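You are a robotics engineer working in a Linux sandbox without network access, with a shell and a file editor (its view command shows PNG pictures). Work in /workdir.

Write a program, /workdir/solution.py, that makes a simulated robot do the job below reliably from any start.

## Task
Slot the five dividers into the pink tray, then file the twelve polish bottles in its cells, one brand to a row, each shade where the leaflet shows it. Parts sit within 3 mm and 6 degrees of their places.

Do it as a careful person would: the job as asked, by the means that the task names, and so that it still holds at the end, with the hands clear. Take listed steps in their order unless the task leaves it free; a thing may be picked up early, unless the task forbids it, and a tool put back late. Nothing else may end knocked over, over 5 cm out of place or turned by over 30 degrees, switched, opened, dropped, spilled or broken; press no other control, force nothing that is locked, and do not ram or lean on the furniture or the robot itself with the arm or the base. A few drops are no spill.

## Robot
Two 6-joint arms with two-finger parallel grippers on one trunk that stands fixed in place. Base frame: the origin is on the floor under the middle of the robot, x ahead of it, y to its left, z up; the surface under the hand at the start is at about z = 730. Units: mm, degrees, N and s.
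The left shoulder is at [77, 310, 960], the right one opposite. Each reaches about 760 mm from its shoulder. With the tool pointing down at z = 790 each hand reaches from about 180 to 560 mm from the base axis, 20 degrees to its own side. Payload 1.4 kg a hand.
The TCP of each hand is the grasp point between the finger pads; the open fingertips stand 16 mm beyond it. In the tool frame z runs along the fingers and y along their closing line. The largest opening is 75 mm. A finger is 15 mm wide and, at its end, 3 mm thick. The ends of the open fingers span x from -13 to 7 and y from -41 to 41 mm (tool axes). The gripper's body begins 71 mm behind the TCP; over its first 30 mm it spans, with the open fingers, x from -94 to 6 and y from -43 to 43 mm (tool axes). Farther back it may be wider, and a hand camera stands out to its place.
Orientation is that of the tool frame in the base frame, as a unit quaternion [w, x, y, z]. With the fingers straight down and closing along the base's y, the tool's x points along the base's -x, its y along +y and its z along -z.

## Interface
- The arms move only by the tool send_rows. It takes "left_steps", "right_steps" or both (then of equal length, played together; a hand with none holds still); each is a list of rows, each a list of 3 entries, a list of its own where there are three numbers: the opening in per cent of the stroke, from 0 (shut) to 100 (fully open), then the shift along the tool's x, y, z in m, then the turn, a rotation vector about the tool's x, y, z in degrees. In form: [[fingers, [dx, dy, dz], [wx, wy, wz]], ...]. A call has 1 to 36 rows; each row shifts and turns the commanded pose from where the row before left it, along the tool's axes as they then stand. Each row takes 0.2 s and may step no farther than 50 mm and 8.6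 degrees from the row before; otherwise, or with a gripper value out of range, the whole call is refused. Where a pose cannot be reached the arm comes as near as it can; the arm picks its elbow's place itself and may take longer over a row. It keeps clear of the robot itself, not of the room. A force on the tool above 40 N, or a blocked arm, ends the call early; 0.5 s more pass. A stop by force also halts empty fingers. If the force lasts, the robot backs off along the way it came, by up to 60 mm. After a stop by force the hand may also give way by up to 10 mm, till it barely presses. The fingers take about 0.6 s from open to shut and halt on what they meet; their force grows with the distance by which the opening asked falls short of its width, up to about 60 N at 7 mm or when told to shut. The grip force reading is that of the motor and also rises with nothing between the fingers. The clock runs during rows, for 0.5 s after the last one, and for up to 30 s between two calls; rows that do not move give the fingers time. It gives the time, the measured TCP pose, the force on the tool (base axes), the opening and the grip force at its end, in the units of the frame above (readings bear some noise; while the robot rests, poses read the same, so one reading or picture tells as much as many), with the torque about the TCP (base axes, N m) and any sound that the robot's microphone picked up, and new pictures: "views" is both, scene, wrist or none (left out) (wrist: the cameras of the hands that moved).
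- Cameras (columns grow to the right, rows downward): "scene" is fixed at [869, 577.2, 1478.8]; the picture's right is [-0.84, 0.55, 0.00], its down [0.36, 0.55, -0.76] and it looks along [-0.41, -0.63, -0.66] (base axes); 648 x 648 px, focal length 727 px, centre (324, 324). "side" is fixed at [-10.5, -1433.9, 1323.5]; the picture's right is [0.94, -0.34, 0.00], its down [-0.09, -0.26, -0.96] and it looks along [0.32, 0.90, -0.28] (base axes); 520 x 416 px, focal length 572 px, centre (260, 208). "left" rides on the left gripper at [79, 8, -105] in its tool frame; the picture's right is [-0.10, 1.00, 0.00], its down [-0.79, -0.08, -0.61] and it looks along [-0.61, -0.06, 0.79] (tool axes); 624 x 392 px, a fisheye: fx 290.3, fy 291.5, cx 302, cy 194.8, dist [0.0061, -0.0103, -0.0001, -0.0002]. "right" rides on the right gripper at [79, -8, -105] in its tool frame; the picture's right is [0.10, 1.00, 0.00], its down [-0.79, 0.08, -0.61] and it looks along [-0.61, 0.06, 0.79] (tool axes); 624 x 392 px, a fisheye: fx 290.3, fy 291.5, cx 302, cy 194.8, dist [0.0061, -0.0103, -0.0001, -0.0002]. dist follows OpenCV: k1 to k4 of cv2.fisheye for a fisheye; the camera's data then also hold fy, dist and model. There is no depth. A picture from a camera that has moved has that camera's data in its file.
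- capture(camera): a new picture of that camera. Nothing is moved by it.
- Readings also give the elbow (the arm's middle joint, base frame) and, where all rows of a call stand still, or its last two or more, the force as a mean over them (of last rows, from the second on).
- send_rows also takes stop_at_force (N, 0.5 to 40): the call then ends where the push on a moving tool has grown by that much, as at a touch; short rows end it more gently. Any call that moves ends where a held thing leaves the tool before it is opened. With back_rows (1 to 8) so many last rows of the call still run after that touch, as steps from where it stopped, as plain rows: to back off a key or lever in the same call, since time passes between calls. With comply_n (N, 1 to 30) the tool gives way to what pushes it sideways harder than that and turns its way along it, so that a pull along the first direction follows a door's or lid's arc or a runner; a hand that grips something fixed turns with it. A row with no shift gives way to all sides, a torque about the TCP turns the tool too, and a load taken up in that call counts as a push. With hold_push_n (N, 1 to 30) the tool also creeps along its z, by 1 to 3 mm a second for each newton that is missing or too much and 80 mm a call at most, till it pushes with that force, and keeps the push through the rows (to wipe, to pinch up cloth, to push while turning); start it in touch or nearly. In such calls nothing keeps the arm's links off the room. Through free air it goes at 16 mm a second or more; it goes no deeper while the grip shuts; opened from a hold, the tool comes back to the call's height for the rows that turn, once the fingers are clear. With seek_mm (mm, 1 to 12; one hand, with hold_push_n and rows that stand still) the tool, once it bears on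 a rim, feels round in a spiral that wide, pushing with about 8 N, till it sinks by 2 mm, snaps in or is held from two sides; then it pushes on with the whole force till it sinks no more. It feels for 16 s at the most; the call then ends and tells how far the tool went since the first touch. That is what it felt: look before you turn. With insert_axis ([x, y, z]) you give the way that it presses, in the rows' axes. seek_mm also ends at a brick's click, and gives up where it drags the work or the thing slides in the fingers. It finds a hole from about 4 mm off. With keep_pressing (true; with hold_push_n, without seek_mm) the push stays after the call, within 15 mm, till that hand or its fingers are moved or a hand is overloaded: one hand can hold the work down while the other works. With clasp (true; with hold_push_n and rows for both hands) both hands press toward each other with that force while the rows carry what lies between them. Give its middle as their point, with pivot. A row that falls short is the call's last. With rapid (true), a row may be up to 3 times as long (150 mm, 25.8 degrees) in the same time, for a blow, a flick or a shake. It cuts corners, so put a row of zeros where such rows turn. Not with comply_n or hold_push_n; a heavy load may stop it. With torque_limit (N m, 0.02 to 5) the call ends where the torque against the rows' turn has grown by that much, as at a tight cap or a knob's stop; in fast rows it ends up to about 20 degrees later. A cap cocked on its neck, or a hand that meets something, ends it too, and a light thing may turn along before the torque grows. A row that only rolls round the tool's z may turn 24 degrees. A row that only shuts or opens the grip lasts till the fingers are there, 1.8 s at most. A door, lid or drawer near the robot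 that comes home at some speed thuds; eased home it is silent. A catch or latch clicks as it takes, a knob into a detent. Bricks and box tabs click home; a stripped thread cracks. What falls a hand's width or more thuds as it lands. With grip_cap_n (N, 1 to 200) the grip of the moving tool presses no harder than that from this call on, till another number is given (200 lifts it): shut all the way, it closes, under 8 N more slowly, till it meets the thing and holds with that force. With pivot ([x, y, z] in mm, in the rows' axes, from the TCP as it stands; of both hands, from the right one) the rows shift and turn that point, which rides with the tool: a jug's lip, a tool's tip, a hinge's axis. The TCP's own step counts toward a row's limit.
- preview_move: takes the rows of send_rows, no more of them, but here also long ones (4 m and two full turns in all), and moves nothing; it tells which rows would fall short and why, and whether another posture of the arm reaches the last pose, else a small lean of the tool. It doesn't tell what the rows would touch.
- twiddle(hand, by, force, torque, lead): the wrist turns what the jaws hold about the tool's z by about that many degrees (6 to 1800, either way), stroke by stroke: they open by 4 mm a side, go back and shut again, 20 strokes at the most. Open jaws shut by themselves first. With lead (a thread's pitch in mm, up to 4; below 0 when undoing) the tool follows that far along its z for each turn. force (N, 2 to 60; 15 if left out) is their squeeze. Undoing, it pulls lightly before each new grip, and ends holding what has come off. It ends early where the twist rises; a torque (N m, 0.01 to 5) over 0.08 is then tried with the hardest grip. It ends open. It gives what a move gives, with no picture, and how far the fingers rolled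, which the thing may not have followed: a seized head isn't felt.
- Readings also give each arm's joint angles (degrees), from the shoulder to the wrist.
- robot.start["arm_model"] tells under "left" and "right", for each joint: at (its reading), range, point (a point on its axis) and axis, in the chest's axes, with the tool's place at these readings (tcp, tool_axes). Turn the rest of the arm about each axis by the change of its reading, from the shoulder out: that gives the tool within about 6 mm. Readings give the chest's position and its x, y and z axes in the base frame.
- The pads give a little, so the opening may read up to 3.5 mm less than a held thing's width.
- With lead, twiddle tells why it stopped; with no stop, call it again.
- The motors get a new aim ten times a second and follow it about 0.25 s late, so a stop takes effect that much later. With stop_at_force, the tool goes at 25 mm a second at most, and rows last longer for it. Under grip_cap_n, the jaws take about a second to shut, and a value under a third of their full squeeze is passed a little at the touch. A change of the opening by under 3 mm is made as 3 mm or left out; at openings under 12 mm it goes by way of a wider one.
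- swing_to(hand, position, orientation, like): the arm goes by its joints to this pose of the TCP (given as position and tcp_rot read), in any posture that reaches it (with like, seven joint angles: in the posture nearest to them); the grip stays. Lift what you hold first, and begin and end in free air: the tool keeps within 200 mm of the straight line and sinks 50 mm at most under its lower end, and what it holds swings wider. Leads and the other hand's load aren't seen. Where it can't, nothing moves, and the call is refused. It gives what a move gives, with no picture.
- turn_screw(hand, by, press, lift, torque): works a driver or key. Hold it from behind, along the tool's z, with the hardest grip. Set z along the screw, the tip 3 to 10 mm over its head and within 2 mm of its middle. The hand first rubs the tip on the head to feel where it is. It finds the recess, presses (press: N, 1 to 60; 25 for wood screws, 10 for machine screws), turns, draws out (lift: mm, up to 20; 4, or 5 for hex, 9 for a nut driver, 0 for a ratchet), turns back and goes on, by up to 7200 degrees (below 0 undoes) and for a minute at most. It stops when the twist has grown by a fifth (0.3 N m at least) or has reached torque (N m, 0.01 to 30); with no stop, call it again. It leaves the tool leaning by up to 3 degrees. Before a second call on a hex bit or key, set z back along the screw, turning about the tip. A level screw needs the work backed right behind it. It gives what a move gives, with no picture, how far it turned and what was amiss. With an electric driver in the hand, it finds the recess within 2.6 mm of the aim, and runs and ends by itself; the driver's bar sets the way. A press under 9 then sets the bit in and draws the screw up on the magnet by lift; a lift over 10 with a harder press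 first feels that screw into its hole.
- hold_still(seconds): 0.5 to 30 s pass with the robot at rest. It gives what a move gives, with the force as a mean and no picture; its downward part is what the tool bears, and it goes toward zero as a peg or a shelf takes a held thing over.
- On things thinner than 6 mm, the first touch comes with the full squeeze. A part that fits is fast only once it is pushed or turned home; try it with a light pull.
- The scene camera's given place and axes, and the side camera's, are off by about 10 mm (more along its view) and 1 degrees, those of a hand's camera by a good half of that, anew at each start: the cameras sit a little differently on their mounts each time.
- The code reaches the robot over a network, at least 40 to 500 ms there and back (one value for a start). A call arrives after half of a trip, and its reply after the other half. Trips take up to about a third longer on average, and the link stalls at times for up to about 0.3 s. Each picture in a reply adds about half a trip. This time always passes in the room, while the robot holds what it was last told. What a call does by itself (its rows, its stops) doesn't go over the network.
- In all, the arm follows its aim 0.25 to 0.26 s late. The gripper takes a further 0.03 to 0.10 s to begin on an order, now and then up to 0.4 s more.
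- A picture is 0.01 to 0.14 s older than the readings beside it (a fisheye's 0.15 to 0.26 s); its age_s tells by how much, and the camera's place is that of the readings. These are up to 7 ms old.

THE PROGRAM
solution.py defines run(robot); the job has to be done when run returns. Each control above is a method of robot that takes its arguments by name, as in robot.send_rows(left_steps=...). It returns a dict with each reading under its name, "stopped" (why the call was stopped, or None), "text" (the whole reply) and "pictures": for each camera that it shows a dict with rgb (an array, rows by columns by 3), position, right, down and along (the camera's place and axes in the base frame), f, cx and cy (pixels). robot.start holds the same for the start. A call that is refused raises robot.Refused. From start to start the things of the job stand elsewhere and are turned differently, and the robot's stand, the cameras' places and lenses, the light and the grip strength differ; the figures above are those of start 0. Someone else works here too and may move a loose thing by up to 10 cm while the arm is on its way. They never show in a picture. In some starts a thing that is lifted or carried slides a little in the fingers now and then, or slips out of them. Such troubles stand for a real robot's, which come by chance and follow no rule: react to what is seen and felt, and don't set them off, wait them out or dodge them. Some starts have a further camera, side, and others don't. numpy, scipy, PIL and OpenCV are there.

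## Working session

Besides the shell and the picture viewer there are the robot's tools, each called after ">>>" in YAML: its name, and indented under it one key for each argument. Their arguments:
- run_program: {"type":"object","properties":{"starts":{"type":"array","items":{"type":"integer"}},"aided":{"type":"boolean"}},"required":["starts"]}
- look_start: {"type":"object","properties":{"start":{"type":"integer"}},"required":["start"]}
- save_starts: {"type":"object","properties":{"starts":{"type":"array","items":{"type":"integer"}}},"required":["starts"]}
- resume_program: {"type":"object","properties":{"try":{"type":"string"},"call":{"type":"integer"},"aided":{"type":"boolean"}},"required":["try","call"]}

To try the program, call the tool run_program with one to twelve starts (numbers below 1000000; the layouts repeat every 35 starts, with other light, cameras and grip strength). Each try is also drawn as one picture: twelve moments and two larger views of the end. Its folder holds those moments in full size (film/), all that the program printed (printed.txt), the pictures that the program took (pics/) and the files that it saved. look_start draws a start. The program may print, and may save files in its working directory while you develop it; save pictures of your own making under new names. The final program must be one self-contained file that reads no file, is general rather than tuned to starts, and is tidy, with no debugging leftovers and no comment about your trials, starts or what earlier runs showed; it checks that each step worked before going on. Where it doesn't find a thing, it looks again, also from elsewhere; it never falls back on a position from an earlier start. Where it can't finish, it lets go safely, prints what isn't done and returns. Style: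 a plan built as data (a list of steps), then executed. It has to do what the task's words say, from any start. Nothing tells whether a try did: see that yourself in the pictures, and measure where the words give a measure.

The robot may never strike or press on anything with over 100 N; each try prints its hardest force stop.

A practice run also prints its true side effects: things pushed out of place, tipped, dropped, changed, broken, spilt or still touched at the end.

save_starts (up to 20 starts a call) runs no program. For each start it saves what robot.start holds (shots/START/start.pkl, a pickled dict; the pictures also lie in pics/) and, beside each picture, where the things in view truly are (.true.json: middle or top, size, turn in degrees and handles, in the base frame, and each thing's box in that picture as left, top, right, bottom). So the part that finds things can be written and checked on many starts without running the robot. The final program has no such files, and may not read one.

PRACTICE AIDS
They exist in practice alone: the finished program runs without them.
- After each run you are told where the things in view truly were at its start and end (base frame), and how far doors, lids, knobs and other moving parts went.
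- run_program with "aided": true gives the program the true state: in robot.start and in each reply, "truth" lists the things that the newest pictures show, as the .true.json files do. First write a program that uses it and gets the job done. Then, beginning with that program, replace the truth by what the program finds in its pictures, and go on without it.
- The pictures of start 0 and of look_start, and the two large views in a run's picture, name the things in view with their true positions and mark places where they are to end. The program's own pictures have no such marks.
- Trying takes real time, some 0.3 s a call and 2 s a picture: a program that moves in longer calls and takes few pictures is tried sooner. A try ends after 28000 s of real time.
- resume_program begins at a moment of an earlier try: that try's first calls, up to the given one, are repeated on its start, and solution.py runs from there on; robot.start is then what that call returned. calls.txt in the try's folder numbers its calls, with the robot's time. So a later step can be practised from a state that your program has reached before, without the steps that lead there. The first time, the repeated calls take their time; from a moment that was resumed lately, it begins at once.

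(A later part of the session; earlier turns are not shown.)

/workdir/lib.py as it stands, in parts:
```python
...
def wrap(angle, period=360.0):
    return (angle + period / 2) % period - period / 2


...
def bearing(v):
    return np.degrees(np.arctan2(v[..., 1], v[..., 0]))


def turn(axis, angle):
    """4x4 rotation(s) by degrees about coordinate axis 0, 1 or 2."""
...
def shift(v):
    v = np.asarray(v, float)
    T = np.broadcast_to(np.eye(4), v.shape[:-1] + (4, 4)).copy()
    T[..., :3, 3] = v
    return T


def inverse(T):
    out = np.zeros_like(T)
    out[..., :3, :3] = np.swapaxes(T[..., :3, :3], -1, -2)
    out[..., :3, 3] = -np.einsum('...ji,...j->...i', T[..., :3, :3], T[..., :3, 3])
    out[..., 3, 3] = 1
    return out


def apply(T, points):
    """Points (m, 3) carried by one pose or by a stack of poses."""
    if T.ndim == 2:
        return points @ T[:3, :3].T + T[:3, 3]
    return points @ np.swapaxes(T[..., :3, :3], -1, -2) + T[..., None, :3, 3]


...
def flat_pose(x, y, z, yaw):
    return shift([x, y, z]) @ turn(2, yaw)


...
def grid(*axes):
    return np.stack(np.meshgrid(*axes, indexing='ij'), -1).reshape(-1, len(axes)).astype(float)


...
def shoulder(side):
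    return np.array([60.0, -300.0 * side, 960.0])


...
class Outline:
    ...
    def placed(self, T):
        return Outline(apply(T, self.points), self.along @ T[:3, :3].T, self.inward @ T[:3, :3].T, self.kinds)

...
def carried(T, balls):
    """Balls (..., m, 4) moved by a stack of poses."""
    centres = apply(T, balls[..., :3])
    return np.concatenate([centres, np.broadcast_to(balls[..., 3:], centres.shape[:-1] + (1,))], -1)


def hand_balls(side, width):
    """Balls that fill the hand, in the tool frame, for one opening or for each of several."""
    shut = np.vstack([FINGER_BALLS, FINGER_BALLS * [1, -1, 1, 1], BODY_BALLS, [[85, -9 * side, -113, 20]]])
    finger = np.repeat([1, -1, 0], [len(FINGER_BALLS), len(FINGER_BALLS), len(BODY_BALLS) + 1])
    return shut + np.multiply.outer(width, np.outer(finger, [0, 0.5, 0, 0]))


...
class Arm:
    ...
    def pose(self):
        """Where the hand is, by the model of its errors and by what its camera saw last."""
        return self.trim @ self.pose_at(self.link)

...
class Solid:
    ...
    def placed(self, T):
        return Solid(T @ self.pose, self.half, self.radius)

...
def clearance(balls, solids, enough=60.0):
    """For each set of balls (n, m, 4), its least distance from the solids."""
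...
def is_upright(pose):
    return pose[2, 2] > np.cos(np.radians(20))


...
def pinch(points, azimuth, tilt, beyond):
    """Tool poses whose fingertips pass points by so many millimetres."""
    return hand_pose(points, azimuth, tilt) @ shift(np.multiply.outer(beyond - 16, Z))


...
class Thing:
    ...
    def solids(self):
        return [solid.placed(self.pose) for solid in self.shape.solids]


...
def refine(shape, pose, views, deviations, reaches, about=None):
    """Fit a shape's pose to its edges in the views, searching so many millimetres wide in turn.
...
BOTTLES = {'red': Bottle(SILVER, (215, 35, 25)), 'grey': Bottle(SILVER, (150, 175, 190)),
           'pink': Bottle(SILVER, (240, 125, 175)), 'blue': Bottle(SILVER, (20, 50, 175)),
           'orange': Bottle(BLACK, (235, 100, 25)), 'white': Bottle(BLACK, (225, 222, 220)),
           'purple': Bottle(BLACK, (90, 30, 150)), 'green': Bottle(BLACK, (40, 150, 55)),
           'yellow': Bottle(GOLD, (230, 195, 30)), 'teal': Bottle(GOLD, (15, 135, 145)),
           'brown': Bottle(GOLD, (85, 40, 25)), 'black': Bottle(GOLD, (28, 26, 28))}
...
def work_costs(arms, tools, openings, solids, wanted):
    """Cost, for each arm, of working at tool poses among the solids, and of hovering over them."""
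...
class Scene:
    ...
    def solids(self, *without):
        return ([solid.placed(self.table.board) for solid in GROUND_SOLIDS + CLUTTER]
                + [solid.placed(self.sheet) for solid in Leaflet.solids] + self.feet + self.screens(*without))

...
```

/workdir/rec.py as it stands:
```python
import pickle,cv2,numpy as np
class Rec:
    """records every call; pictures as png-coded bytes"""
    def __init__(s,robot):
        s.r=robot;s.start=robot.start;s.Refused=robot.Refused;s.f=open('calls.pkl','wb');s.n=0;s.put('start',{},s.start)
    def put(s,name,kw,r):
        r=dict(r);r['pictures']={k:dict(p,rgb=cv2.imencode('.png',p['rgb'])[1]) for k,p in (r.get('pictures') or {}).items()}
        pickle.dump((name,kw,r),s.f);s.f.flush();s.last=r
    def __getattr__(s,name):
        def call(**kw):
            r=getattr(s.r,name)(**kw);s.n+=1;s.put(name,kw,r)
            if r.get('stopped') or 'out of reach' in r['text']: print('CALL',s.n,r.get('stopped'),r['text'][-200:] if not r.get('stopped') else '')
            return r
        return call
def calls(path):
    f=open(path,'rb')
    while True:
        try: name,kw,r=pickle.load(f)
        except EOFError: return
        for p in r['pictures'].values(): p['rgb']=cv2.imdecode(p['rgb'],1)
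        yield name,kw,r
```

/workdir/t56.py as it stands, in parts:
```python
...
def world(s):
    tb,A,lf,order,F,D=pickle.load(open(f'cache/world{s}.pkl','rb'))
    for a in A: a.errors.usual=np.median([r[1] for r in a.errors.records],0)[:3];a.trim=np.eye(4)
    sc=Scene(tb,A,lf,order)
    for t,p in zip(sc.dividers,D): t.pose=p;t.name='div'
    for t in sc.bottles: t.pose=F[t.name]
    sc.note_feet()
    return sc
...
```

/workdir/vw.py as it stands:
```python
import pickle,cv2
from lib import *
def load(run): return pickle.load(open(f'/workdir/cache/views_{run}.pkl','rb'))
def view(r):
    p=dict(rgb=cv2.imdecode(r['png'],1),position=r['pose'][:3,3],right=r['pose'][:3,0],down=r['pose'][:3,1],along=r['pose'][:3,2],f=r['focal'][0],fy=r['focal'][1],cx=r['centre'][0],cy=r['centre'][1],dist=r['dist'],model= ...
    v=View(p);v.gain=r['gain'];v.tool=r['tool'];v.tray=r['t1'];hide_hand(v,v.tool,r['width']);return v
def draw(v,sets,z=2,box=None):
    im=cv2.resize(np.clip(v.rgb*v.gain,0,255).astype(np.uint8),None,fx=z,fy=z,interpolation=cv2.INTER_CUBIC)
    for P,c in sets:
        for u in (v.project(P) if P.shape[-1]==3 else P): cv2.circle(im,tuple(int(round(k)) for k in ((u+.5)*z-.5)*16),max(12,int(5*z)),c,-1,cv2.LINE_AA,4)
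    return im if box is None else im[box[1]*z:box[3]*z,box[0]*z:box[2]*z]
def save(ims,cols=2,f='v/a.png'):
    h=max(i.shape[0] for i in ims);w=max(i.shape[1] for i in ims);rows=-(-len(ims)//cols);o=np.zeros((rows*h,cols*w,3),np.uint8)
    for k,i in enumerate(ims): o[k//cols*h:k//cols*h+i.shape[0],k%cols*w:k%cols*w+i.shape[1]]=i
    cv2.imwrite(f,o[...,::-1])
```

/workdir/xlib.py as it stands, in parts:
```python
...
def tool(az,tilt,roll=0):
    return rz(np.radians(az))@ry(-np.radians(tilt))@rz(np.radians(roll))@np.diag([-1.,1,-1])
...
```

```bash
cd /workdir && export OMP_NUM_THREADS=1 OPENBLAS_NUM_THREADS=1; cat /tmp/a.txt /tmp/b.txt; ls cache/world* | tr '\n' ' '; cat > t92.py <<'E'
import glob,sys,numpy as np,pickle,re
from lib import *
import t56
np.set_printoptions(precision=0,suppress=True,linewidth=200)
def grips(b,rolls,play=13):
    G=grid([b.height-12,b.neck+12,28,17,7],[-1,1],[-24,-12,0,12,24],np.r_[-50:41:10,45,49,53],[7,2],rolls)
    height,flip,swing,tilt,beyond,roll=G.T
    poses=turn(2,roll)@pinch(height[:,None]*Z,90-90*flip+swing,tilt+90*flip,beyond)
    w=np.where(height>b.neck,b.width,2*b.half[1])
    ok=(height<b.neck)|(clearance(carried(poses,hand_balls(0,b.width)),b.solids[:1])>0)
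    return G[ok],poses[ok],w[ok]+play
for f in sorted(glob.glob('cache/world*.pkl')):
    s=int(re.findall(r'\d+',f)[0]);sc=t56.world(s)
    for t in sc.bottles:
        if t.pose is None or is_upright(t.pose): continue
        a=min(sc.arms,key=lambda a:np.linalg.norm(t.middle-shoulder(a.side)));v=(t.middle-a.errors.usual-shoulder(a.side))[:2];r=np.linalg.norm(v)
        if r<620: continue
        out=[]
        for rolls,play in (([0],13),([-15,0,15],13),([-40,-30,-15,0,15,30,40],8)):
            G,P,w=grips(t.shape.brand,rolls,play);sol=sc.solids(t,*sc.bottles,sc.tray)[:2]
            best=None
            for d in range(-24,25,4):
                c=work_costs([a],shift(np.r_[v/r*d,0])@t.pose@P,w,sol,True)[0]
                if not np.isfinite(c).any(): break
                best=(d,G[c.argmin()]);k=np.isfinite(c);G,P,w=G[k],P[k],w[k]
            out.append(best)
        print(s,t.name,a.name,'r %.0f'%r,'delta %.0f'%wrap(bearing(t.pose[:3,2])-bearing(np.r_[v,0])),*[o and '%d %s'%o for o in out],flush=True)
E
time python3 t92.py
```

```text
026_start1 208
026_start19 204
026_start5 254
cache/world0.pkl cache/world1.pkl cache/world10.pkl cache/world11.pkl cache/world12.pkl cache/world13.pkl cache/world14.pkl cache/world16.pkl cache/world17.pkl cache/world19.pkl cache/world2.pkl cache/world20.pkl cache/world21.pkl cache/world23.pkl cache/world25.pkl cache/world26.pkl cache/world27.pkl cache/world29.pkl cache/world3.pkl cache/world30.pkl cache/world32.pkl cache/world33.pkl cache/world34.pkl cache/world4.pkl cache/world5.pkl cache/world6.pkl cache/world7.pkl cache/world8.pkl cache/world9.pkl 1 grey right r 696 delta 35 0 [  7.   1. -12.  53.   2.   0.] 0 [  7.   1. -12.  53.   2.   0.] 4 [  7.   1.   0.  53.   2. -15.]
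1 red right r 675 delta -7 24 [ 7.  1. 12. 53.  2.  0.] 24 [  7.   1.  24.  53.   2. -15.] 24 [  7.   1.  24.  53.   2. -15.]
10 red right r 673 delta -12 24 [ 7.  1.  0. 53.  2.  0.] 24 [ 7.  1.  0. 53.  2.  0.] 24 [ 7.  1.  0. 53.  2.  0.]
12 pink right r 674 delta -7 24 [ 7.  1.  0. 53.  2.  0.] 24 [  7.   1. -12.  53.   2.  15.] 24 [  7.   1. -12.  53.   2.  15.]
12 red right r 682 delta 5 24 [ 7.  1.  0. 53.  2.  0.] 24 [  7.   1.  12.  53.   2. -15.] 24 [  7.   1.  12.  53.   2. -15.]
12 brown right r 654 delta -4 24 [ 7.  1.  0. 49.  2.  0.] 24 [ 7.  1.  0. 49.  2.  0.] 24 [ 7.  1.  0. 49.  2.  0.]
13 brown right r 665 delta -12 24 [ 7.  1.  0. 53.  2.  0.] 24 [  7.   1. -12.  53.   2.  15.] 24 [  7.   1. -12.  53.   2.  15.]
13 black left r 649 delta 36 24 [ 7.  1.  0. 49.  2.  0.] 24 [  7.   1.  12.  49.   2. -15.] 24 [  7.   1.  24.  49.   2. -30.]
14 grey right r 638 delta 14 24 [ 7.  1.  0. 49.  2.  0.] 24 [ 7.  1.  0. 49.  2.  0.] 24 [ 7.  1.  0. 49.  2.  0.]
21 pink right r 691 delta 36 None None -24 [  7.   1.  24.  53.   2. -30.]
29 grey left r 652 delta 26 24 [ 7.  1.  0. 53.  2.  0.] 24 [  7.   1.  12.  53.   2. -15.] 24 [  7.   1.  24.  53.   2. -30.]
29 yellow right r 643 delta 8 24 [ 7.  1.  0. 53.  2.  0.] 24 [ 7.  1.  0. 53.  2.  0.] 24 [ 7.  1.  0. 53.  2.  0.]
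30 pink right r 667 delta -4 24 [ 7.  1.  0. 20.  2.  0.] 24 [ 7.  1.  0. 20.  2.  0.] 24 [ 7.  1.  0. 20.  2.  0.]
30 black right r 683 delta -97 None -20 [51. -1. 12. 20.  2. 15.] 24 [51.  1. 24.  0.  2. 15.]
32 grey left r 635 delta 25 24 [ 7.  1.  0. 40.  2.  0.] 24 [ 7.  1.  0. 40.  2.  0.] 24 [ 7.  1.  0. 40.  2.  0.]
34 black right r 634 delta -34 24 [ 7.  1.  0. 49.  2.  0.] 24 [ 7.  1.  0. 49.  2.  0.] 24 [ 7.  1.  0. 49.  2.  0.]
5 grey left r 656 delta -27 24 [ 7.  1.  0. 49.  2.  0.] 24 [  7.   1. -12.  49.   2.  15.] 24 [  7.   1. -24.  49.   2.  30.]
6 black left r 714 delta -22 12 [17.  1. 12. 53.  2.  0.] 12 [17.  1. 12. 53.  2.  0.] 16 [  7.   1.  24.  53.   2. -15.]
6 yellow right r 696 delta -37 -12 [ 7.  1.  0. 53.  2.  0.] 8 [  7.   1.  24.  53.   2. -15.] 8 [  7.   1.  24.  53.   2. -15.]
7 black left r 663 delta -54 24 [60.  1. 24. 49.  2.  0.] 24 [60.  1. 24. 49.  2.  0.] 24 [60.  1.  0. 49.  2. 30.]
7 yellow right r 650 delta -30 24 [ 7.  1.  0. 53.  2.  0.] 24 [  7.   1.  24.  53.   2. -15.] 24 [  7.   1.  24.  49.   2. -15.]
real	0m24.853s
user	0m22.446s
sys	0m0.681s
```

```bash
cd /workdir && export OMP_NUM_THREADS=1 OPENBLAS_NUM_THREADS=1; cat /tmp/a.txt; timeout 500 python3 t56.py 21 6; python3 - <<'E'
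from lib import *
import t56
np.set_printoptions(precision=1,suppress=True,linewidth=200)
for s,n in ((21,'pink'),(6,'yellow'),(6,'black'),(30,'black'),(30,'pink'),(1,'grey')):
    sc=t56.world(s);t=[t for t in sc.things if t.name==n][0];print(s,n,t.middle,t.pose[:3,2],'board frame',apply(inverse(sc.table.board),t.pose[:3,3]),[a.errors.usual for a in sc.arms])
E
sed -n 60,82p src/d_hand.py
```

```text
026_start1 208
026_start12 279
21 22 21s div:pull-42/0,[tray]l2e91,l4e57 pink:[yellow]r2,[brown]r3,r27,l2
6 26 34s div:pull-42/20,[tray]l3e86,l8e52 div:l5e52 div:pull-42/0,[tray]l2e78,l6e50 div:l5e62 div:r7e50 black:[purple]l3,l25,r7 yellow:[red]r2,[brown]r3,r27,r9
21 pink [687.8 -54.4 745.7] [ 0.5  0.8 -0. ] board frame [ 184.  -159.9   10.1] [array([-15.2, -14.6,   4.4]), array([-17.7,  -0.7,  10.4])]
6 yellow [ 748.9 -213.3  744.9] [ 0.9 -0.5 -0.1] board frame [ 171.6 -235.5   10.8] [array([-0.1,  5.8, -2.6]), array([-1.9,  2.2, -2. ])]
6 black [772.7 272.5 742.2] [ 0.9 -0.4 -0. ] board frame [193.9 247.3   6.6] [array([-0.1,  5.8, -2.6]), array([-1.9,  2.2, -2. ])]
30 black [700.5 -88.1 743.5] [ 0.2 -1.  -0. ] board frame [194.1 -65.1   9. ] [array([  0.8, -18.7,  -1.4]), array([  2.1, -30.8,  -7.7])]
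30 pink [ 717.6 -206.8  760.1] [0.9 0.1 0.4] board frame [ 183.2 -222.8    8. ] [array([  0.8, -18.7,  -1.4]), array([  2.1, -30.8,  -7.7])]
1 grey [703.3 -44.8 746.4] [ 0.5  0.8 -0.1] board frame [187.4 -58.1  13.2] [array([-4.2, -5.1,  1.6]), array([-4.4,  0.4,  7.5])]
        balls += [[x, radius, z, radius] for x in np.linspace(front, back, int((front - back) / max(8, 2 * radius)) + 2)]
    return np.array(balls + [[x, 12, -62, 13] for x in (-5, -25)])


FINGER_BALLS = finger_balls()
BODY_BALLS = np.array([[x, y, -70, 16] for x in np.linspace(-80, -6, 5) for y in (-29, -10, 10, 29)]
                      + [[-44, 0, z, 31] for z in (-100, -130)]
                      + [[x, 0, -118, 11] for x in (0, 20, 40, 60)], float)
LINK_BALLS = {2: np.array([[x, 0, 60, 38] for x in np.linspace(45, 245, 5)]),
              4: np.array([[x, 0, 0, 35] for x in (0, 32, 64)], float)}


def carried(T, balls):
    """Balls (..., m, 4) moved by a stack of poses."""
    centres = apply(T, balls[..., :3])
    return np.concatenate([centres, np.broadcast_to(balls[..., 3:], centres.shape[:-1] + (1,))], -1)


def hand_balls(side, width):
    """Balls that fill the hand, in the tool frame, for one opening or for each of several."""
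    shut = np.vstack([FINGER_BALLS, FINGER_BALLS * [1, -1, 1, 1], BODY_BALLS, [[85, -9 * side, -113, 20]]])
    finger = np.repeat([1, -1, 0], [len(FINGER_BALLS), len(FINGER_BALLS), len(BODY_BALLS) + 1])
    return shut + np.multiply.outer(width, np.outer(finger, [0, 0.5, 0, 0]))
```

```bash
cd /workdir && export OMP_NUM_THREADS=1 OPENBLAS_NUM_THREADS=1; cat src/g_solids.py; cat > t92.py <<'E'
import glob,sys,numpy as np,pickle,re
from lib import *
import t56
np.set_printoptions(precision=0,suppress=True,linewidth=200)
def grips(b,rolls,swivels,lifts,play):
    G=grid([b.height-12,b.neck+12,17,7],[-1,1],rolls,np.r_[-50:41:10,45,49,53,56],[7,2],swivels,lifts)
    height,flip,roll,tilt,beyond,sw,lift=G.T
    P=height[:,None]*Z-lift[:,None]*X
    poses=shift(P)@turn(0,sw)@pinch(0*P,90-90*flip+roll,tilt+90*flip,beyond)
    w=np.where(height>b.neck,b.width,2*b.half[1])+np.abs(sw)/3
    ok=(height<b.neck)|(clearance(carried(poses,hand_balls(0,w)),b.solids[:1])>0)
    return G[ok],poses[ok],w[ok]+play
for s,n in ((21,'pink'),(6,'yellow'),(6,'black'),(30,'black'),(1,'grey'),(12,'red')):
        sc=t56.world(s);t=[t for t in sc.things if t.name==n][0]
        a=min(sc.arms,key=lambda a:np.linalg.norm(t.middle-shoulder(a.side)));v=(t.middle-a.errors.usual-shoulder(a.side))[:2];r=np.linalg.norm(v)
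        print(s,t.name,a.name,'r %.0f'%r,'delta %.0f'%wrap(bearing(t.pose[:3,2])-bearing(np.r_[v,0])))
        R=[-24,-12,0,12,24];R2=[-45,-36,*R,36,45]
        for o in ((R,[0],[0],13),(R,[0],[0,5],13),(R,[-15,0,15],[0],13),(R,[-30,-15,0,15,30],[0,5],13),(R2,[0],[0],8),(R2,[-30,-15,0,15,30],[0],8)):
            G,P,w=grips(t.shape.brand,*o);best=None
            for d in range(-32,49,4):
                T=shift(np.r_[v/r*d,0]);sol=[x.placed(T) for x in sc.solids(t,*sc.bottles,sc.tray)[:2]]
                c=work_costs([a],T@t.pose@P,w,sol,True)[0]
                k=np.isfinite(c)
                if not k.any(): break
                G,P,w=G[k],P[k],w[k];best=(d,G[c[k].argmin()])
            print('    ',best and '%d %s'%best,flush=True)
E
time python3 t92.py
```

```text
# ------------------------------------------------------------------ solids


@dataclass
class Solid:
    """A box whose upright edges are rounded; with the full radius it is a cylinder."""
    pose: np.ndarray
    half: np.ndarray
    radius: float = 0.0

    @staticmethod
    def upright(half, bottom, top, radius=0.0, at=(0, 0)):
        return Solid(shift([*at, (bottom + top) / 2]), np.array([*half, (top - bottom) / 2]), radius)

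    def placed(self, T):
        return Solid(T @ self.pose, self.half, self.radius)

    def distance(self, points):
        over = np.abs((points - self.pose[:3, 3]) @ self.pose[:3, :3]) - self.half
        a, b, high = over[..., 0] + self.radius, over[..., 1] + self.radius, over[..., 2]
        wide = np.hypot(np.maximum(a, 0), np.maximum(b, 0)) + np.minimum(np.maximum(a, b), 0) - self.radius
        return np.hypot(np.maximum(wide, 0), np.maximum(high, 0)) + np.minimum(np.maximum(wide, high), 0)

    def balls(self):
        """Balls along the box's long directions that nearly fill it."""
        radius = max(self.half.min(), 4.0)
        spans = np.maximum(self.half - 0.75 * radius, 0) * (self.half > 1.2 * radius)
        centres = grid(*(np.linspace(-s, s, int(np.ceil(s / radius)) + 1) for s in spans))
        return carried(self.pose, np.c_[centres, np.full(len(centres), radius)])


def clearance(balls, solids, enough=60.0):
    """For each set of balls (n, m, 4), its least distance from the solids."""
    least = np.full(balls.shape[0], enough)
    low, high = (balls[..., :3] - balls[..., 3:]).min((0, 1)), (balls[..., :3] + balls[..., 3:]).max((0, 1))
    for solid in solids:
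        centre, span = solid.pose[:3, 3], np.abs(solid.pose[:3, :3]) @ solid.half + enough
        if np.all((centre + span > low) & (centre - span < high)):
            least = np.minimum(least, (solid.distance(balls[..., :3]) - balls[..., 3]).min(1))
    return least


def block(low, high):
    low, high = np.array([low, high], float)
    return Solid(shift((low + high) / 2), (high - low) / 2)


STAND = [block([-100, -490, 790], [163, 490, 858]), Solid.upright((45, 45), 850, 1500, 45, (-35, 0)),
         *(Solid.upright((48, 48), 850, 1050, 48, shoulder(side)[:2]) for side in (-1, 1))]
21 pink right r 691 delta 36
     0 [  7.   1. -12.  53.   2.   0.   0.]
     24 [  7.   1. -24.  53.   2.   0.   5.]
     16 [  7.   1. -12.  53.   2.  15.   0.]
     28 [  7.   1. -24.  53.   2.  15.   5.]
     24 [  7.   1. -24.  53.   2.   0.   0.]
     24 [  7.   1. -24.  53.   2.   0.   0.]
6 yellow right r 696 delta -37
     32 [17.  1. 24. 53.  2.  0.  0.]
     40 [ 7.  1. 24. 53.  2.  0.  5.]
     32 [17.  1. 24. 53.  2.  0.  0.]
     44 [  7.   1.  24.  53.   2. -15.   5.]
     40 [ 7.  1. 24. 53.  2.  0.  0.]
     44 [  7.   1.  24.  53.   2. -15.   0.]
6 black left r 714 delta -22
     20 [ 7.  1. 12. 53.  2.  0.  0.]
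     40 [ 7.  1. 24. 56.  2.  0.  5.]
     20 [ 7.  1. 12. 53.  2.  0.  0.]
     40 [ 7.  1. 24. 56.  2.  0.  5.]
     20 [ 7.  1. 12. 53.  2.  0.  0.]
     20 [ 7.  1. 12. 53.  2.  0.  0.]
30 black right r 683 delta -97
     -32 [51. -1. 24. 20.  2.  0.  0.]
     -32 [51. -1. 24. 20.  2.  0.  5.]
     -16 [  7.   1.  24. -20.   2.  15.   0.]
     24 [51. -1. 24. 49.  2. 30.  5.]
     12 [51.  1. 36.  0.  2.  0.  0.]
     12 [51.  1. 36.  0.  2.  0.  0.]
1 grey right r 696 delta 35
     28 [  7.   1. -24.  56.   2.   0.   0.]
     28 [  7.   1. -24.  56.   2.   0.   5.]
     32 [  7.   1. -24.  56.   2.  15.   0.]
     32 [  7.   1. -24.  56.   2.  15.   5.]
     28 [  7.   1. -24.  56.   2.   0.   0.]
     32 [  7.   1. -24.  56.   2.  15.   0.]
12 red right r 682 delta 5
     48 [  7.   1. -12.  56.   2.   0.   0.]
     48 [  7.   1. -24.  56.   2.   0.   5.]
     48 [  7.   1. -24.  56.   2. -15.   0.]
     48 [  7.   1. -24.  56.   2. -15.   5.]
     48 [  7.   1. -24.  56.   2.   0.   0.]
     48 [  7.   1. -24.  56.   2. -15.   0.]
real	0m14.711s
user	0m13.538s
sys	0m0.550s
```

```bash
cd /workdir && export OMP_NUM_THREADS=1 OPENBLAS_NUM_THREADS=1; cat /tmp/a.txt; cat > t93.py <<'E'
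"""held views with truth -> cache/held.pkl"""
import sys,glob
from vw import *
np.set_printoptions(precision=1,suppress=True,linewidth=220)
out=[]
for f in sorted(glob.glob('cache/views_02[6-9]*')+glob.glob('cache/views_0[3-9]*')):
    run=f[12:-4];H=dict(pickle.load(open(f'cache/truth_{run}.pkl','rb')));first=None;prev=None
    for r in load(run):
        if r['held'] not in BOTTLES: first=None;continue
        if first is None: first=r['hold']
        T=H.get(r['n'])
        if not T: continue
        D=[t for t in T if 'divider' in t['name']]
        if len(D)<5: continue
        loc=np.array([[20.5,0],[-20.5,0],[0,41],[0,0],[0,-41]]);c=np.mean([t['centre'][:2] for t in D],0)
        yaw=np.mean([wrap(t['yaw']-90,180) for t in D if 'long' in t['name']]*2+[wrap(t['yaw'],180) for t in D if 'short' in t['name']])
        F=r['t1']@inverse(flat_pose(*c,736,yaw))
        b=BOTTLES[r['held']];m=apply(r['tool']@r['hold'],b.middle)
        B=[t for t in T if 'bottle' in t['name'] and t['size'][2]==b.brand.height]
        t=min(B,key=lambda t:np.linalg.norm(apply(F,np.array(t['centre']))-m),default=None)
        if t is None or np.linalg.norm(apply(F,np.array(t['centre']))-m)>15: continue
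        near=np.linalg.norm((m-r['t1'][:3,3])[:2])<110
        out.append(dict(r,run=run,first=first,centre_true=apply(F,np.array(t['centre'])),tilt=t['tilt'],near=near))
pickle.dump(out,open('cache/held.pkl','wb'));print(len(out))
E
python3 t93.py; cat > t94.py <<'E'
from vw import *
np.set_printoptions(precision=1,suppress=True,linewidth=220)
R=pickle.load(open('cache/held.pkl','rb'));last=None
for r in R:
    b=BOTTLES[r['held']];v=view(r);p=v.tool@r['first']
    key=(r['run'],r['first'].tobytes());new=key!=last;last=key
    firm=refine(b,p,[v],(1,0.5,0.7,0.2,0.5,0.2),(3,2,1.5,1),v.tool);sl=refine(b,p,[v],(3,0.7,5,0.5,6,0.5),(9,6,4,2.5,1.5,1),v.tool)
    A=turn(2,bearing(-v.tool[:3,0]))[:3,:3]
    def e(p): return np.r_[(apply(p,b.middle)-r['centre_true'])@A,np.degrees(np.arccos(p[2,2]))]
    bad=np.abs(e(firm[0])[:3]).max()>2.2 or abs(e(firm[0])[3]-r['tilt'])>2.2
    if new and (bad or sl[1].share>firm[1].share+.1): print(r['run'][4:],r['n'],r['held'],'N' if r['near'] else '-','tilt',r['tilt'],'prior',e(p),'firm',e(firm[0]),'%.2f'%firm[1].share,'slip',e(sl[0]),'%.2f'%sl[1].share,firm[1].expected)
E
python3 t94.py
```

```text
026_start1 208
026_start12 279
026_start0 112
286
start1 190 red - tilt 90 prior [ 3.7  1.5 -1.8 90.6] firm [ 3.8  1.5 -1.1 90.4] 0.42 slip [ 5.3  1.7 -0.5 88.2] 0.46 49
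start1 402 green N tilt 6 prior [-2.3  0.5  2.9  0.2] firm [-2.8  0.5  1.9  0.2] 0.61 slip [-0.2  0.6  1.   5.8] 0.70 84
start12 316 red - tilt 90 prior [ 6.5  0.6 -1.2 90.6] firm [ 5.9  0.5 -2.8 90.7] 0.36 slip [10.5  0.6 -4.7 91.7] 0.40 49
start12 410 pink - tilt 0 prior [-0.9 -2.2 -0.6  0.3] firm [-1.9 -2.2 -0.4  0.3] 0.53 slip [-2.8 -2.1 -0.3  0.5] 0.56 86
start12 601 orange N tilt 5 prior [-0.5  0.4 -0.6  0.3] firm [-0.6  0.2 -0.3  0.3] 0.52 slip [-1.2  0.3  0.7  5. ] 0.65 88
start19 160 green - tilt 90 prior [-1.2  1.6 -0.1 89.5] firm [-2.2  1.5 -0.4 89.6] 0.38 slip [-5.9  1.2  0.7 88.8] 0.79 37
start19 211 green - tilt 1 prior [-3.1  0.2  1.6  0.4] firm [-2.3  0.2  1.6  0.7] 0.52 slip [-0.8  0.5  3.6  1. ] 0.59 57
start19 251 yellow - tilt 93 prior [ 3.8  1.3  4.3 90.1] firm [ 3.1  0.7  3.9 90.1] 0.15 slip [-0.3  0.7  1.2 92.9] 0.64 44
start19 330 blue N tilt 1 prior [ 4.9  0.2 -5.3  0. ] firm [ 5.2  0.4 -4.4  0.1] 0.61 slip [ 1.8  0.6 -1.9  0.3] 0.75 83
start19 371 grey N tilt 1 prior [-0.3 -0.4 -0.1  1.2] firm [-0.5 -0.5  0.2  1.3] 0.48 slip [-6.  -0.   3.2  2.3] 0.70 88
start5 199 pink - tilt 89 prior [-4.1  0.3  2.4 90. ] firm [-4.9  0.2  1.9 89.9] 0.57 slip [-6.7  0.1  0.9 94.3] 0.63 55
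start5 219 pink - tilt 4 prior [ 4.6 -1.3 -0.1  0.5] firm [ 4.8 -1.7 -0.2  0.4] 0.32 slip [ 1.6 -1.8 -1.6  4.8] 0.48 34
start5 239 red N tilt 1 prior [ 0.7  0.8 -0.4  0.6] firm [ 0.3  0.5 -0.7  0.7] 0.61 slip [ 0.7  0.5 -1.1  1.3] 0.76 91
start5 360 white N tilt 0 prior [-0.7 -0.2 -1.9  0.1] firm [ 0.1 -0.4 -0.9  0.2] 0.40 slip [-2.7 -0.4  1.8  0.6] 0.53 88
start5 375 white N tilt 0 prior [ 0.6  0.  -0.3  0.2] firm [ 0.2 -0.1 -0.2  0.3] 0.53 slip [-1.2 -0.3  0.   5.9] 0.64 90
start5 390 white N tilt 0 prior [-0.1 -0.3 -0.4  0.1] firm [ 0.  -0.4 -0.1  0.1] 0.53 slip [-2.4 -0.5  0.8  7. ] 0.66 91
start5 408 white N tilt 1 prior [ 1.1 -0.5 -0.7  0.2] firm [ 0.9 -0.6 -0.4  0.1] 0.52 slip [-0.2 -0.7  0.1  2. ] 0.68 92
start5 594 grey - tilt 90 prior [-6.4 -0.9  0.6 90.6] firm [-6.8 -1.3  0.  90.6] 0.47 slip [-5.5 -1.4  0.7 88.2] 0.48 43
start5 651 yellow N tilt 0 prior [-0.9  0.4 -0.2  0.2] firm [-0.8  0.6  0.3  0.3] 0.45 slip [-3.1  0.7  2.   0.9] 0.55 66
start8 131 white - tilt 91 prior [-0.2  3.7  0.1 89.9] firm [-0.7  4.   0.3 89.8] 0.52 slip [ 1.4  4.1  2.5 90.7] 0.47 88
start8 149 white - tilt 1 prior [3.5 1.  0.3 0.3] firm [3.1 0.9 0.2 0.3] 0.62 slip [2.  0.8 0.2 3.2] 0.62 95
start8 225 pink N tilt 0 prior [ 1.2 -0.  -1.9  0.7] firm [ 0.6 -0.3 -1.4  0.9] 0.55 slip [-2.1 -0.6 -0.1  3.6] 0.71 83
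start8 239 pink N tilt 1 prior [-0.3 -0.6 -0.4  0.4] firm [-0.4 -0.5 -0.2  0.6] 0.56 slip [-2.2 -0.4  0.3  4.6] 0.67 88
```

```bash
cd /workdir && export OMP_NUM_THREADS=1 OPENBLAS_NUM_THREADS=1; cat > t95.py <<'E'
"""truth of the bottle nearest to the hand, call by call"""
import sys,pickle,numpy as np
from rec import calls
run=sys.argv[1];a,b=map(int,sys.argv[2:4]);h='right';last=None
for n,(nm,k,r) in enumerate(calls(f'runs/{run}/calls.pkl')):
    if n and nm!='capture': h='left' if 'left_steps' in k or k.get('hand')=='left' else 'right'
    if a<=n<=b and nm!='capture':
        p=np.array(r[h+'_position']);B=[t for t in r.get('truth',[]) if 'centre' in t]
        t=min(B,key=lambda t:np.linalg.norm(np.array(t['centre'])+[0,0,25]-p)) if B else {}
        print(n,h[0],len(k.get(h+'_steps',[])),p.round(0),r[h+'_width'],t and ((np.array(t['centre'])-p).round(0),t['yaw'],t['tilt']),np.round(r[h+'_wrist_force']),r['stopped'] or '')
    if n>b: break
E
./lg 026_start1 370 410 | grep -v " look "; python3 t95.py 026_start1 374 408;  ./lg 026_start12 566 604 | grep -v " look "; python3 t95.py 026_start12 566 603
```

```text
371 recognise purple [0.5 0.6 -0.3 0.2 0.2 0] 0.61 82
371 DONE is_seated purple [0.8 0]
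371 MOVE green right 2.2 grip [-2.3 0 76.4] [0.5 0 -0.9] to [527 -72.7 740] [0 0 1]
373 recognise green [1.5 -0.3 0 0 0 0] 0.67 107
374 take green miss [0.8 -0.8 0.4 -0.1 0.2 0.2] q [-6.8 47.6 79.7 28.1 85.8 -7.8]
375 width 16.7/16.8
378 held [0.1 0.2 -0.1 0 0 0] 0.64 86 w 16.7
378 over [0 4.1 -1.1 -0.1 4 -1.1]
380 held [-0.4 -0.4 -2.8 0 5 0] 0.62 53 w 16.7
380 down 1 [-7.4 -0.7 3.5 -5.1 -0.7 3.4] felt [0.4 -0.2 0.7]
383 held [0 0.1 0.2 0 0 0] 0.43 79 w 16.7
383 down 1 [8.1 -0.8 26.6 7.3 -0.7 26.6] felt [7 -0.7 25.1]
386 held [-0.1 -0.1 0.4 0 0 0] 0.60 53 w 16.7
386 down 1 [-1.3 -0.3 2.5 -1.3 -0.3 2.5] felt [-0.6 0 4.1]
389 held [-0.2 0.2 0.4 0 0 0] 0.43 79 w 16.7
389 down 1 [9.1 0.5 26 8.3 0.5 26] felt [8.4 -0.1 25.7]
392 held [-0.1 -0.2 0.1 0 0 0] 0.65 53 w 16.5
392 down 1 [-0.7 0.2 2.3 -0.8 0.1 2.3] felt [0 0.9 2.9]
395 recognise green [-1.3 -0.7 0.8 -2.4 4.6 0] 0.60 86
395 MOVE green right 2.9 grip [-2.8 -0.5 76.1] [0.6 0.1 -0.8] to [528.6 -72.1 740] [0 0 1]
397 recognise green [0.6 -1 -0.2 -1 0.1 0] 0.48 86
398 take green miss [0.3 -0.3 0.3 0.1 -0.1 0.2] q [24.4 49.9 73.1 30.9 86.1 -7.4]
399 width 16.3/16.8
402 held [1 0 0.5 0 0 0] 0.61 84 w 16.5
402 over [0.6 1.1 1.9 0.6 1.2 1.9]
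404 held [0.2 0 0.5 0.1 0 0] 0.52 84 w 16.5
404 down 1 [8.1 0.7 26.2 7.2 0.7 26.2] felt [7.8 0.5 25.3]
407 held [-1 -0.3 1.9 0 0.6 0] 0.63 55 w 16.5
407 down 1 [-0.3 0 1.4 0.1 0 1.4] felt [-0.6 0.3 3]
410 recognise green [4.4 3.9 -1.9 0.4 -0.8 0] 0.44 83
410 MOVE green right 3.1 grip [-2.8 -0.5 76.1] [0.6 0.1 -0.8] to [528.6 -71.8 740] [0 0 1]
374 r 8 [ 564. -354.  800.] 29.7 (array([  1.,   2., -28.]), 46.0, 0) [-0.  1.  1.] 
375 r 4 [ 564. -353.  800.] 16.7 (array([  2.,   1., -28.]), 46.0, 1) [ 0. -0. -1.] 
376 r 7 [ 566. -353.  836.] 16.7 (array([  1.,   1., -28.]), 46.0, 1) [ 1. -0. -3.] 
377 r 18 [528. -75. 862.] 16.7 (array([ -1.,   7., -27.]), 67.0, 1) [-6. -4. -1.] 
379 r 15 [531. -80. 810.] 16.7 (array([ -2.,   9., -27.]), 67.0, 1) [0. 0. 2.] 
381 r 9 [532. -80. 861.] 16.7 (array([ -2.,   8., -28.]), 67.0, 1) [-0. -1. -1.] 
382 r 15 [537. -76. 831.] 16.7 (array([  2.,   8., -24.]), 67.0, 6) [-3. -2. 11.] 
384 r 6 [538. -76. 862.] 16.5 (array([  3.,   8., -25.]), 67.0, 6) [-1.  0. -2.] 
385 r 17 [530. -78. 808.] 16.7 (array([  2.,   8., -25.]), 68.0, 4) [0. 2. 4.] 
387 r 9 [531. -79. 861.] 16.7 (array([  1.,   9., -26.]), 68.0, 5) [-0.  0. -3.] 
388 r 16 [538. -76. 831.] 16.7 (array([  2.,   8., -24.]), 67.0, 6) [-1. -1. 12.] 
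390 r 6 [539. -75. 862.] 16.7 (array([  2.,   9., -25.]), 67.0, 7) [-1. -0. -3.] 
391 r 17 [531. -79. 809.] 16.5 (array([  1.,  10., -26.]), 68.0, 5) [ 1. -1.  3.] 
393 r 4 [531. -78. 809.] 29.7 (array([  4.,  10., -27.]), 68.0, 0) [-1.  0.  0.] 
394 r 7 [532. -79. 847.] 29.7 (array([  3.,  11., -65.]), 68.0, 0) [-0. -1. -3.] 
396 r 6 [536. -75. 847.] 29.7 (array([ -1.,   7., -65.]), 68.0, 0) [-3. -0.  0.] 
398 r 8 [537. -78. 812.] 29.7 (array([ -2.,  10., -30.]), 68.0, 0) [0. 1. 1.] 
399 r 4 [537. -77. 812.] 16.3 (array([ -2.,   8., -30.]), 68.0, 1) [-3. -2.  1.] 
400 r 7 [539. -75. 850.] 16.5 (array([ -1.,   7., -31.]), 68.0, 1) [ 0.  0. -3.] 
401 r 6 [533. -77. 865.] 16.5 (array([ -0.,   9., -29.]), 68.0, 6) [5. 3. 0.] 
403 r 16 [538. -76. 834.] 16.5 (array([  1.,  10., -27.]), 68.0, 7) [-2.  0. 11.] 
405 r 6 [540. -75. 865.] 16.5 (array([  1.,  10., -28.]), 68.0, 8) [-0.  0. -2.] 
406 r 17 [533. -78. 811.] 16.5 (array([  0.,  10., -28.]), 68.0, 5) [1. 1. 3.] 
408 r 4 [532. -78. 812.] 29.7 (array([  3.,  10., -30.]), 68.0, 0) [1. 0. 0.] 
566 take orange miss [0.8 0 0.1 0.1 0.5 0.2] q [-5.8 34 104.7 30.9 51.4 -72.1]
567 width 16.8/16.8
570 held [-0.1 0 -0.8 0 0.2 0] 0.76 84 w 16.8
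570 over [2.5 1.1 0.2 2.4 1.3 0.2]
572 held [-0.8 -0.2 -1 0 5.3 0] 0.67 54 w 16.8
572 down 1 [5.1 -3.8 2 3.5 -2 1.9] felt [-0.5 -0.1 0.4]
575 held [-0.1 0.1 -0.1 0 0 0] 0.62 84 w 16.8
575 down 1 [-8.8 6 25.4 -8 5.3 25.3] felt [-8.2 5.2 23.5]
578 held [-0.1 0 0 0 0 0] 0.70 54 w 16.8
578 down 1 [-1.1 -2.1 1.2 -0.9 -2.1 1.2] felt [-1.5 -0.7 3.1]
581 held [0 0 0 0 0 0] 0.72 54 w 16.8
581 down 1 [0.2 -1.7 1.2 0.3 -1.7 1.2] felt [0.5 -0.9 1.3]
584 held [0.2 0 -0.1 0 0 0] 0.62 84 w 16.8
584 down 1 [-8.6 5.9 25.5 -7.5 5.5 25.4] felt [-8 5.2 24.7]
587 held [-0.1 -0.1 0.1 0 0 0] 0.73 54 w 16.8
587 down 1 [1.9 -0.8 1.1 1.8 -0.9 1.1] felt [1 -1.1 1.7]
590 held [-0.1 0 0 0 0 0] 0.69 54 w 16.8
590 down 1 [0.4 -0.8 1.1 0.5 -0.9 1.1] felt [0.3 -1 1.1]
593 recognise orange [3.7 1.1 -1.4 -0.9 3.2 0] 0.70 79
593 MOVE orange left 2.5 grip [1 -2.7 76.1] [-0.2 0.5 -0.8] to [514.3 72.8 740] [0 0 1]
596 recognise orange [-1.5 2.5 0.5 2.8 1.6 0] 0.51 83
597 take orange miss [0 0.5 -0.2 0.1 0.2 -0.1] q [29.2 50.8 71.7 30.2 98.5 15]
598 width 16.4/16.8
601 held [2.3 -0.1 -2.7 0.1 -4.7 0] 0.65 88 w 16.4
601 over [0.3 4.8 2.8 1 2.8 2.7]
603 held [-0.1 0.1 0 0 0 0] 0.52 61 w 16.4
603 down 1 [0.2 0.2 0.9 0.3 0.2 0.9] felt [0.2 0.4 0]
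566 r 9 [ 468. -270.  806.] 29.6 (array([ -1.,   2., -28.]), -151.0, 0) [ 1. -0.  1.] 
567 r 4 [ 468. -270.  806.] 16.8 (array([ -0.,   2., -28.]), -151.0, 0) [-0.  0.  0.] 
568 r 7 [ 469. -269.  844.] 16.8 (array([ -1.,   1., -29.]), -151.0, 1) [ 0. -0. -3.] 
569 r 27 [527.  41. 868.] 16.8 (array([ -1.,   2., -31.]), 148.0, 0) [-10.  -9.  -0.] 
571 r 16 [526.  46. 815.] 16.8 (array([  0.,  -1., -32.]), 148.0, 0) [1. 0. 1.] 
573 r 9 [530.  43. 867.] 16.8 (array([ -1.,   2., -32.]), 148.0, 0) [ 2.  0. -3.] 
574 r 16 [532.  51. 836.] 16.8 (array([  4.,  -1., -29.]), 148.0, 8) [-2. -2.  8.] 
576 r 7 [536.  48. 865.] 16.8 (array([  2.,   3., -32.]), 148.0, 8) [-0. -0. -3.] 
577 r 16 [525.  49. 813.] 16.8 (array([  3.,  -1., -30.]), 148.0, 6) [-0.  0.  2.] 
579 r 9 [528.  47. 866.] 16.8 (array([  1.,   2., -31.]), 148.0, 6) [-1. -0. -3.] 
580 r 16 [527.  46. 814.] 16.8 (array([  1.,   1., -31.]), 148.0, 5) [2. 3. 1.] 
582 r 9 [529.  45. 867.] 16.8 (array([  1.,   3., -31.]), 148.0, 6) [ 3.  3. -3.] 
583 r 16 [535.  48. 836.] 16.8 (array([  3.,   2., -29.]), 147.0, 8) [-3. -2.  7.] 
585 r 7 [536.  48. 865.] 16.8 (array([  2.,   3., -31.]), 147.0, 8) [ 0.  0. -3.] 
586 r 16 [525.  47. 813.] 16.8 (array([  4.,  -1., -30.]), 148.0, 5) [-1. -1.  2.] 
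588 r 9 [528.  44. 866.] 16.8 (array([  1.,   2., -31.]), 148.0, 6) [-1.  0. -3.] 
589 r 16 [526.  48. 813.] 16.8 (array([  3.,  -1., -30.]), 148.0, 6) [-0. -0.  2.] 
591 r 4 [526.  47. 813.] 29.6 (array([  6.,   1., -31.]), 147.0, 0) [-0.  0.  0.] 
592 r 7 [528.  45. 849.] 29.6 (array([  4.,   3., -67.]), 147.0, 0) [-1.  0. -3.] 
594 r 28 [ 265. -506.  980.] 29.6 (array([ 315.,  220., -208.]), -142.0, 0) [ 1.  0. -3.] 
595 l 23 [535.  53. 848.] 29.6 (array([ -3.,  -5., -66.]), 147.0, 0) [-5.  3.  0.] 
597 l 9 [534.  50. 813.] 29.6 (array([ -2.,  -2., -31.]), 147.0, 0) [ 2. -1.  1.] 
598 l 4 [535.  50. 812.] 16.4 (array([ -3.,  -2., -30.]), 147.0, 0) [1. 0. 0.] 
599 l 7 [535.  50. 849.] 16.4 (array([ -2.,  -2., -31.]), 147.0, 0) [ 0.  0. -3.] 
600 l 6 [529.  47. 868.] 16.4 (array([  0.,  -3., -30.]), 147.0, 5) [ 5. -4. -1.] 
602 l 16 [531.  50. 812.] 16.4 (array([ -3.,  -5., -30.]), 147.0, 0) [ 0. -0.  2.] 
```

```bash
cd /workdir && export OMP_NUM_THREADS=1 OPENBLAS_NUM_THREADS=1; ./lg 026_start19 322 333 ; python3 t95.py 026_start19 323 334;  ./lg 026_start19 245 253 | grep -v " look "; python3 t95.py 026_start19 246 253; ./lg 026_start5 213 221 | grep -v " look "; python3 t95.py 026_start5 214 221
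```

```text
323 look left b0.71 t0.65 trim [1.4 -1.2 -0.7 -0.1 0.1 -0.2] tray [56.3 -4 0]
323 recognise blue [3.6 -2.7 -3.2 0.2 -0.4 0] 0.53 86
323 MOVE blue left 2.3 grip [-2.8 1.6 71.8] [0.6 -0.3 -0.8] to [543.2 18.5 740] [0 0 1]
325 look left b0.71 t0.66 trim [1.4 -0.6 -0.9 -0.1 0.1 -0.1] tray [56.3 -3.8 -0.1]
325 recognise blue [0.5 -0.1 -0.6 0.5 0.4 0] 0.57 86
326 take blue miss [0.4 -0.4 -0.6 0.2 0.1 -0.1] q [30.1 49.8 80.1 12.9 91.1 2.3]
327 width 17.3/18.0
330 look left b0.64 t0.84 trim [0.9 -0.7 -0.5 0 0.1 -0.1] tray [56.1 -4 0]
330 held [0.1 0.3 -4.6 -0.2 -0.1 0.1] 0.75 82 w 17.2
330 over [-1.8 0.2 2.1 -1.9 0.2 2.1]
332 look left b0.43 t0.70 trim [0 -0.2 0 0 0.1 0] tray [56.7 -3.9 0]
332 held [0 -0.1 0 0 -0.1 0] 0.59 53 w 17.2
332 down 1 [-2.3 0.7 -0.3 -2.2 0.7 -0.3] felt [-1 0.3 -0.9]
324 l 5 [545.  23. 837.] 31.5 (array([ -3.,  -2., -57.]), -94.0, 0) [-4.  3.  1.] 
326 l 8 [544.  21. 802.] 31.5 (array([ -2.,  -0., -22.]), -94.0, 0) [ 1. -0.  2.] 
327 l 4 [544.  22. 802.] 17.3 (array([ -2.,  -2., -22.]), -94.0, 1) [ 1. -0.  0.] 
328 l 7 [546.  24. 837.] 17.2 (array([ -5.,  -4., -21.]), -94.0, 1) [-0.  0. -3.] 
329 l 5 [542.  26. 860.] 17.2 (array([ -5.,  -4., -22.]), -94.0, 1) [ 1. -1. -4.] 
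331 l 16 [543.  25. 801.] 17.2 (array([ -4.,  -3., -21.]), -94.0, 0) [-1. -0.  1.] 
333 l 9 [544.  27. 856.] 17.2 (array([ -5.,  -5., -21.]), -94.0, 0) [ 0. -0. -3.] 
334 l 15 [543.  22. 801.] 17.2 (array([ -2.,  -2., -21.]), -94.0, 0) [1. 1. 2.] 
245 recognise yellow [-0.7 0.5 0 0 0.1 -0.2] 0.37 73
246 take yellow miss [2.7 -1.3 0.7 0.1 0.5 -0.3] q [25.7 75 43.1 26.6 126.1 22.6]
247 width 16.2/17.0
251 held [4.8 -0.4 1.5 0 2.9 -0.1] 0.64 48 w 16.2
251 over [2 -0.8 -5 3.3 -1.1 -5]
253 held [0.1 0 -0.1 0 0.2 0] 0.60 48 w 16.2
253 down 1 [-0.1 0.1 0 0.1 0.1 0] felt [-0.1 0.4 0.4]
246 r 8 [ 648. -110.  764.] 31.3 (array([-3., -2., -9.]), 168.0, 69) [-3. -2.  1.] 
247 r 4 [ 649. -111.  765.] 16.2 (array([ -8.,  -3., -12.]), 159.0, 74) [-1. -1. -0.] 
248 r 7 [ 648. -112.  799.] 16.2 (array([ -8.,  -2., -14.]), 158.0, 74) [ 2. -0. -3.] 
249 r 36 [442. -80. 816.] 16.2 (array([  5.,  -2., -10.]), 158.0, 93) [3. 1. 2.] 
250 r 2 [441. -80. 809.] 16.2 (array([  6.,  -3., -11.]), 157.0, 93) [1. 0. 2.] 
252 r 15 [437. -76. 760.] 16.2 (array([  6.,  -3., -11.]), -166.0, 91) [-0.  1.  3.] 
214 recognise pink [-0.7 -1.3 0 0 0 0] 0.51 89
215 take pink miss [0.6 -1 0.5 0.2 0 0] q [60.2 55.9 86.4 -10 68 -19.2]
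216 width 17.5/18.0
219 held [-1.5 -0.4 1.5 0.1 5.3 0] 0.48 34 w 17.5
219 over [3.6 -1 -2.5 1.5 -1 -2.6]
221 held [0 -0.1 0 0 0.3 0] 0.51 35 w 17.5
221 down 1 [0.5 1.4 -0.8 0.4 1.1 -0.8] felt [1.1 0.8 -0.4]
215 l 8 [ 306. -228.  763.] 31.2 (array([  6., -27., -12.]), 180.0, 91) [1. 0. 3.] 
216 l 4 [ 307. -228.  764.] 17.5 (array([  5., -27., -12.]), -178.0, 91) [ 1. -1.  0.] 
217 l 7 [ 307. -227.  797.] 17.5 (array([  4., -26., -14.]), -178.0, 90) [ 1.  0. -4.] 
218 l 34 [520. 124. 862.] 17.5 (array([  5.,   6., -32.]), 148.0, 4) [-11.  11.  -1.] 
220 l 15 [520. 126. 810.] 17.5 (array([  3.,   4., -32.]), 148.0, 1) [-0. -0.  1.] 
```

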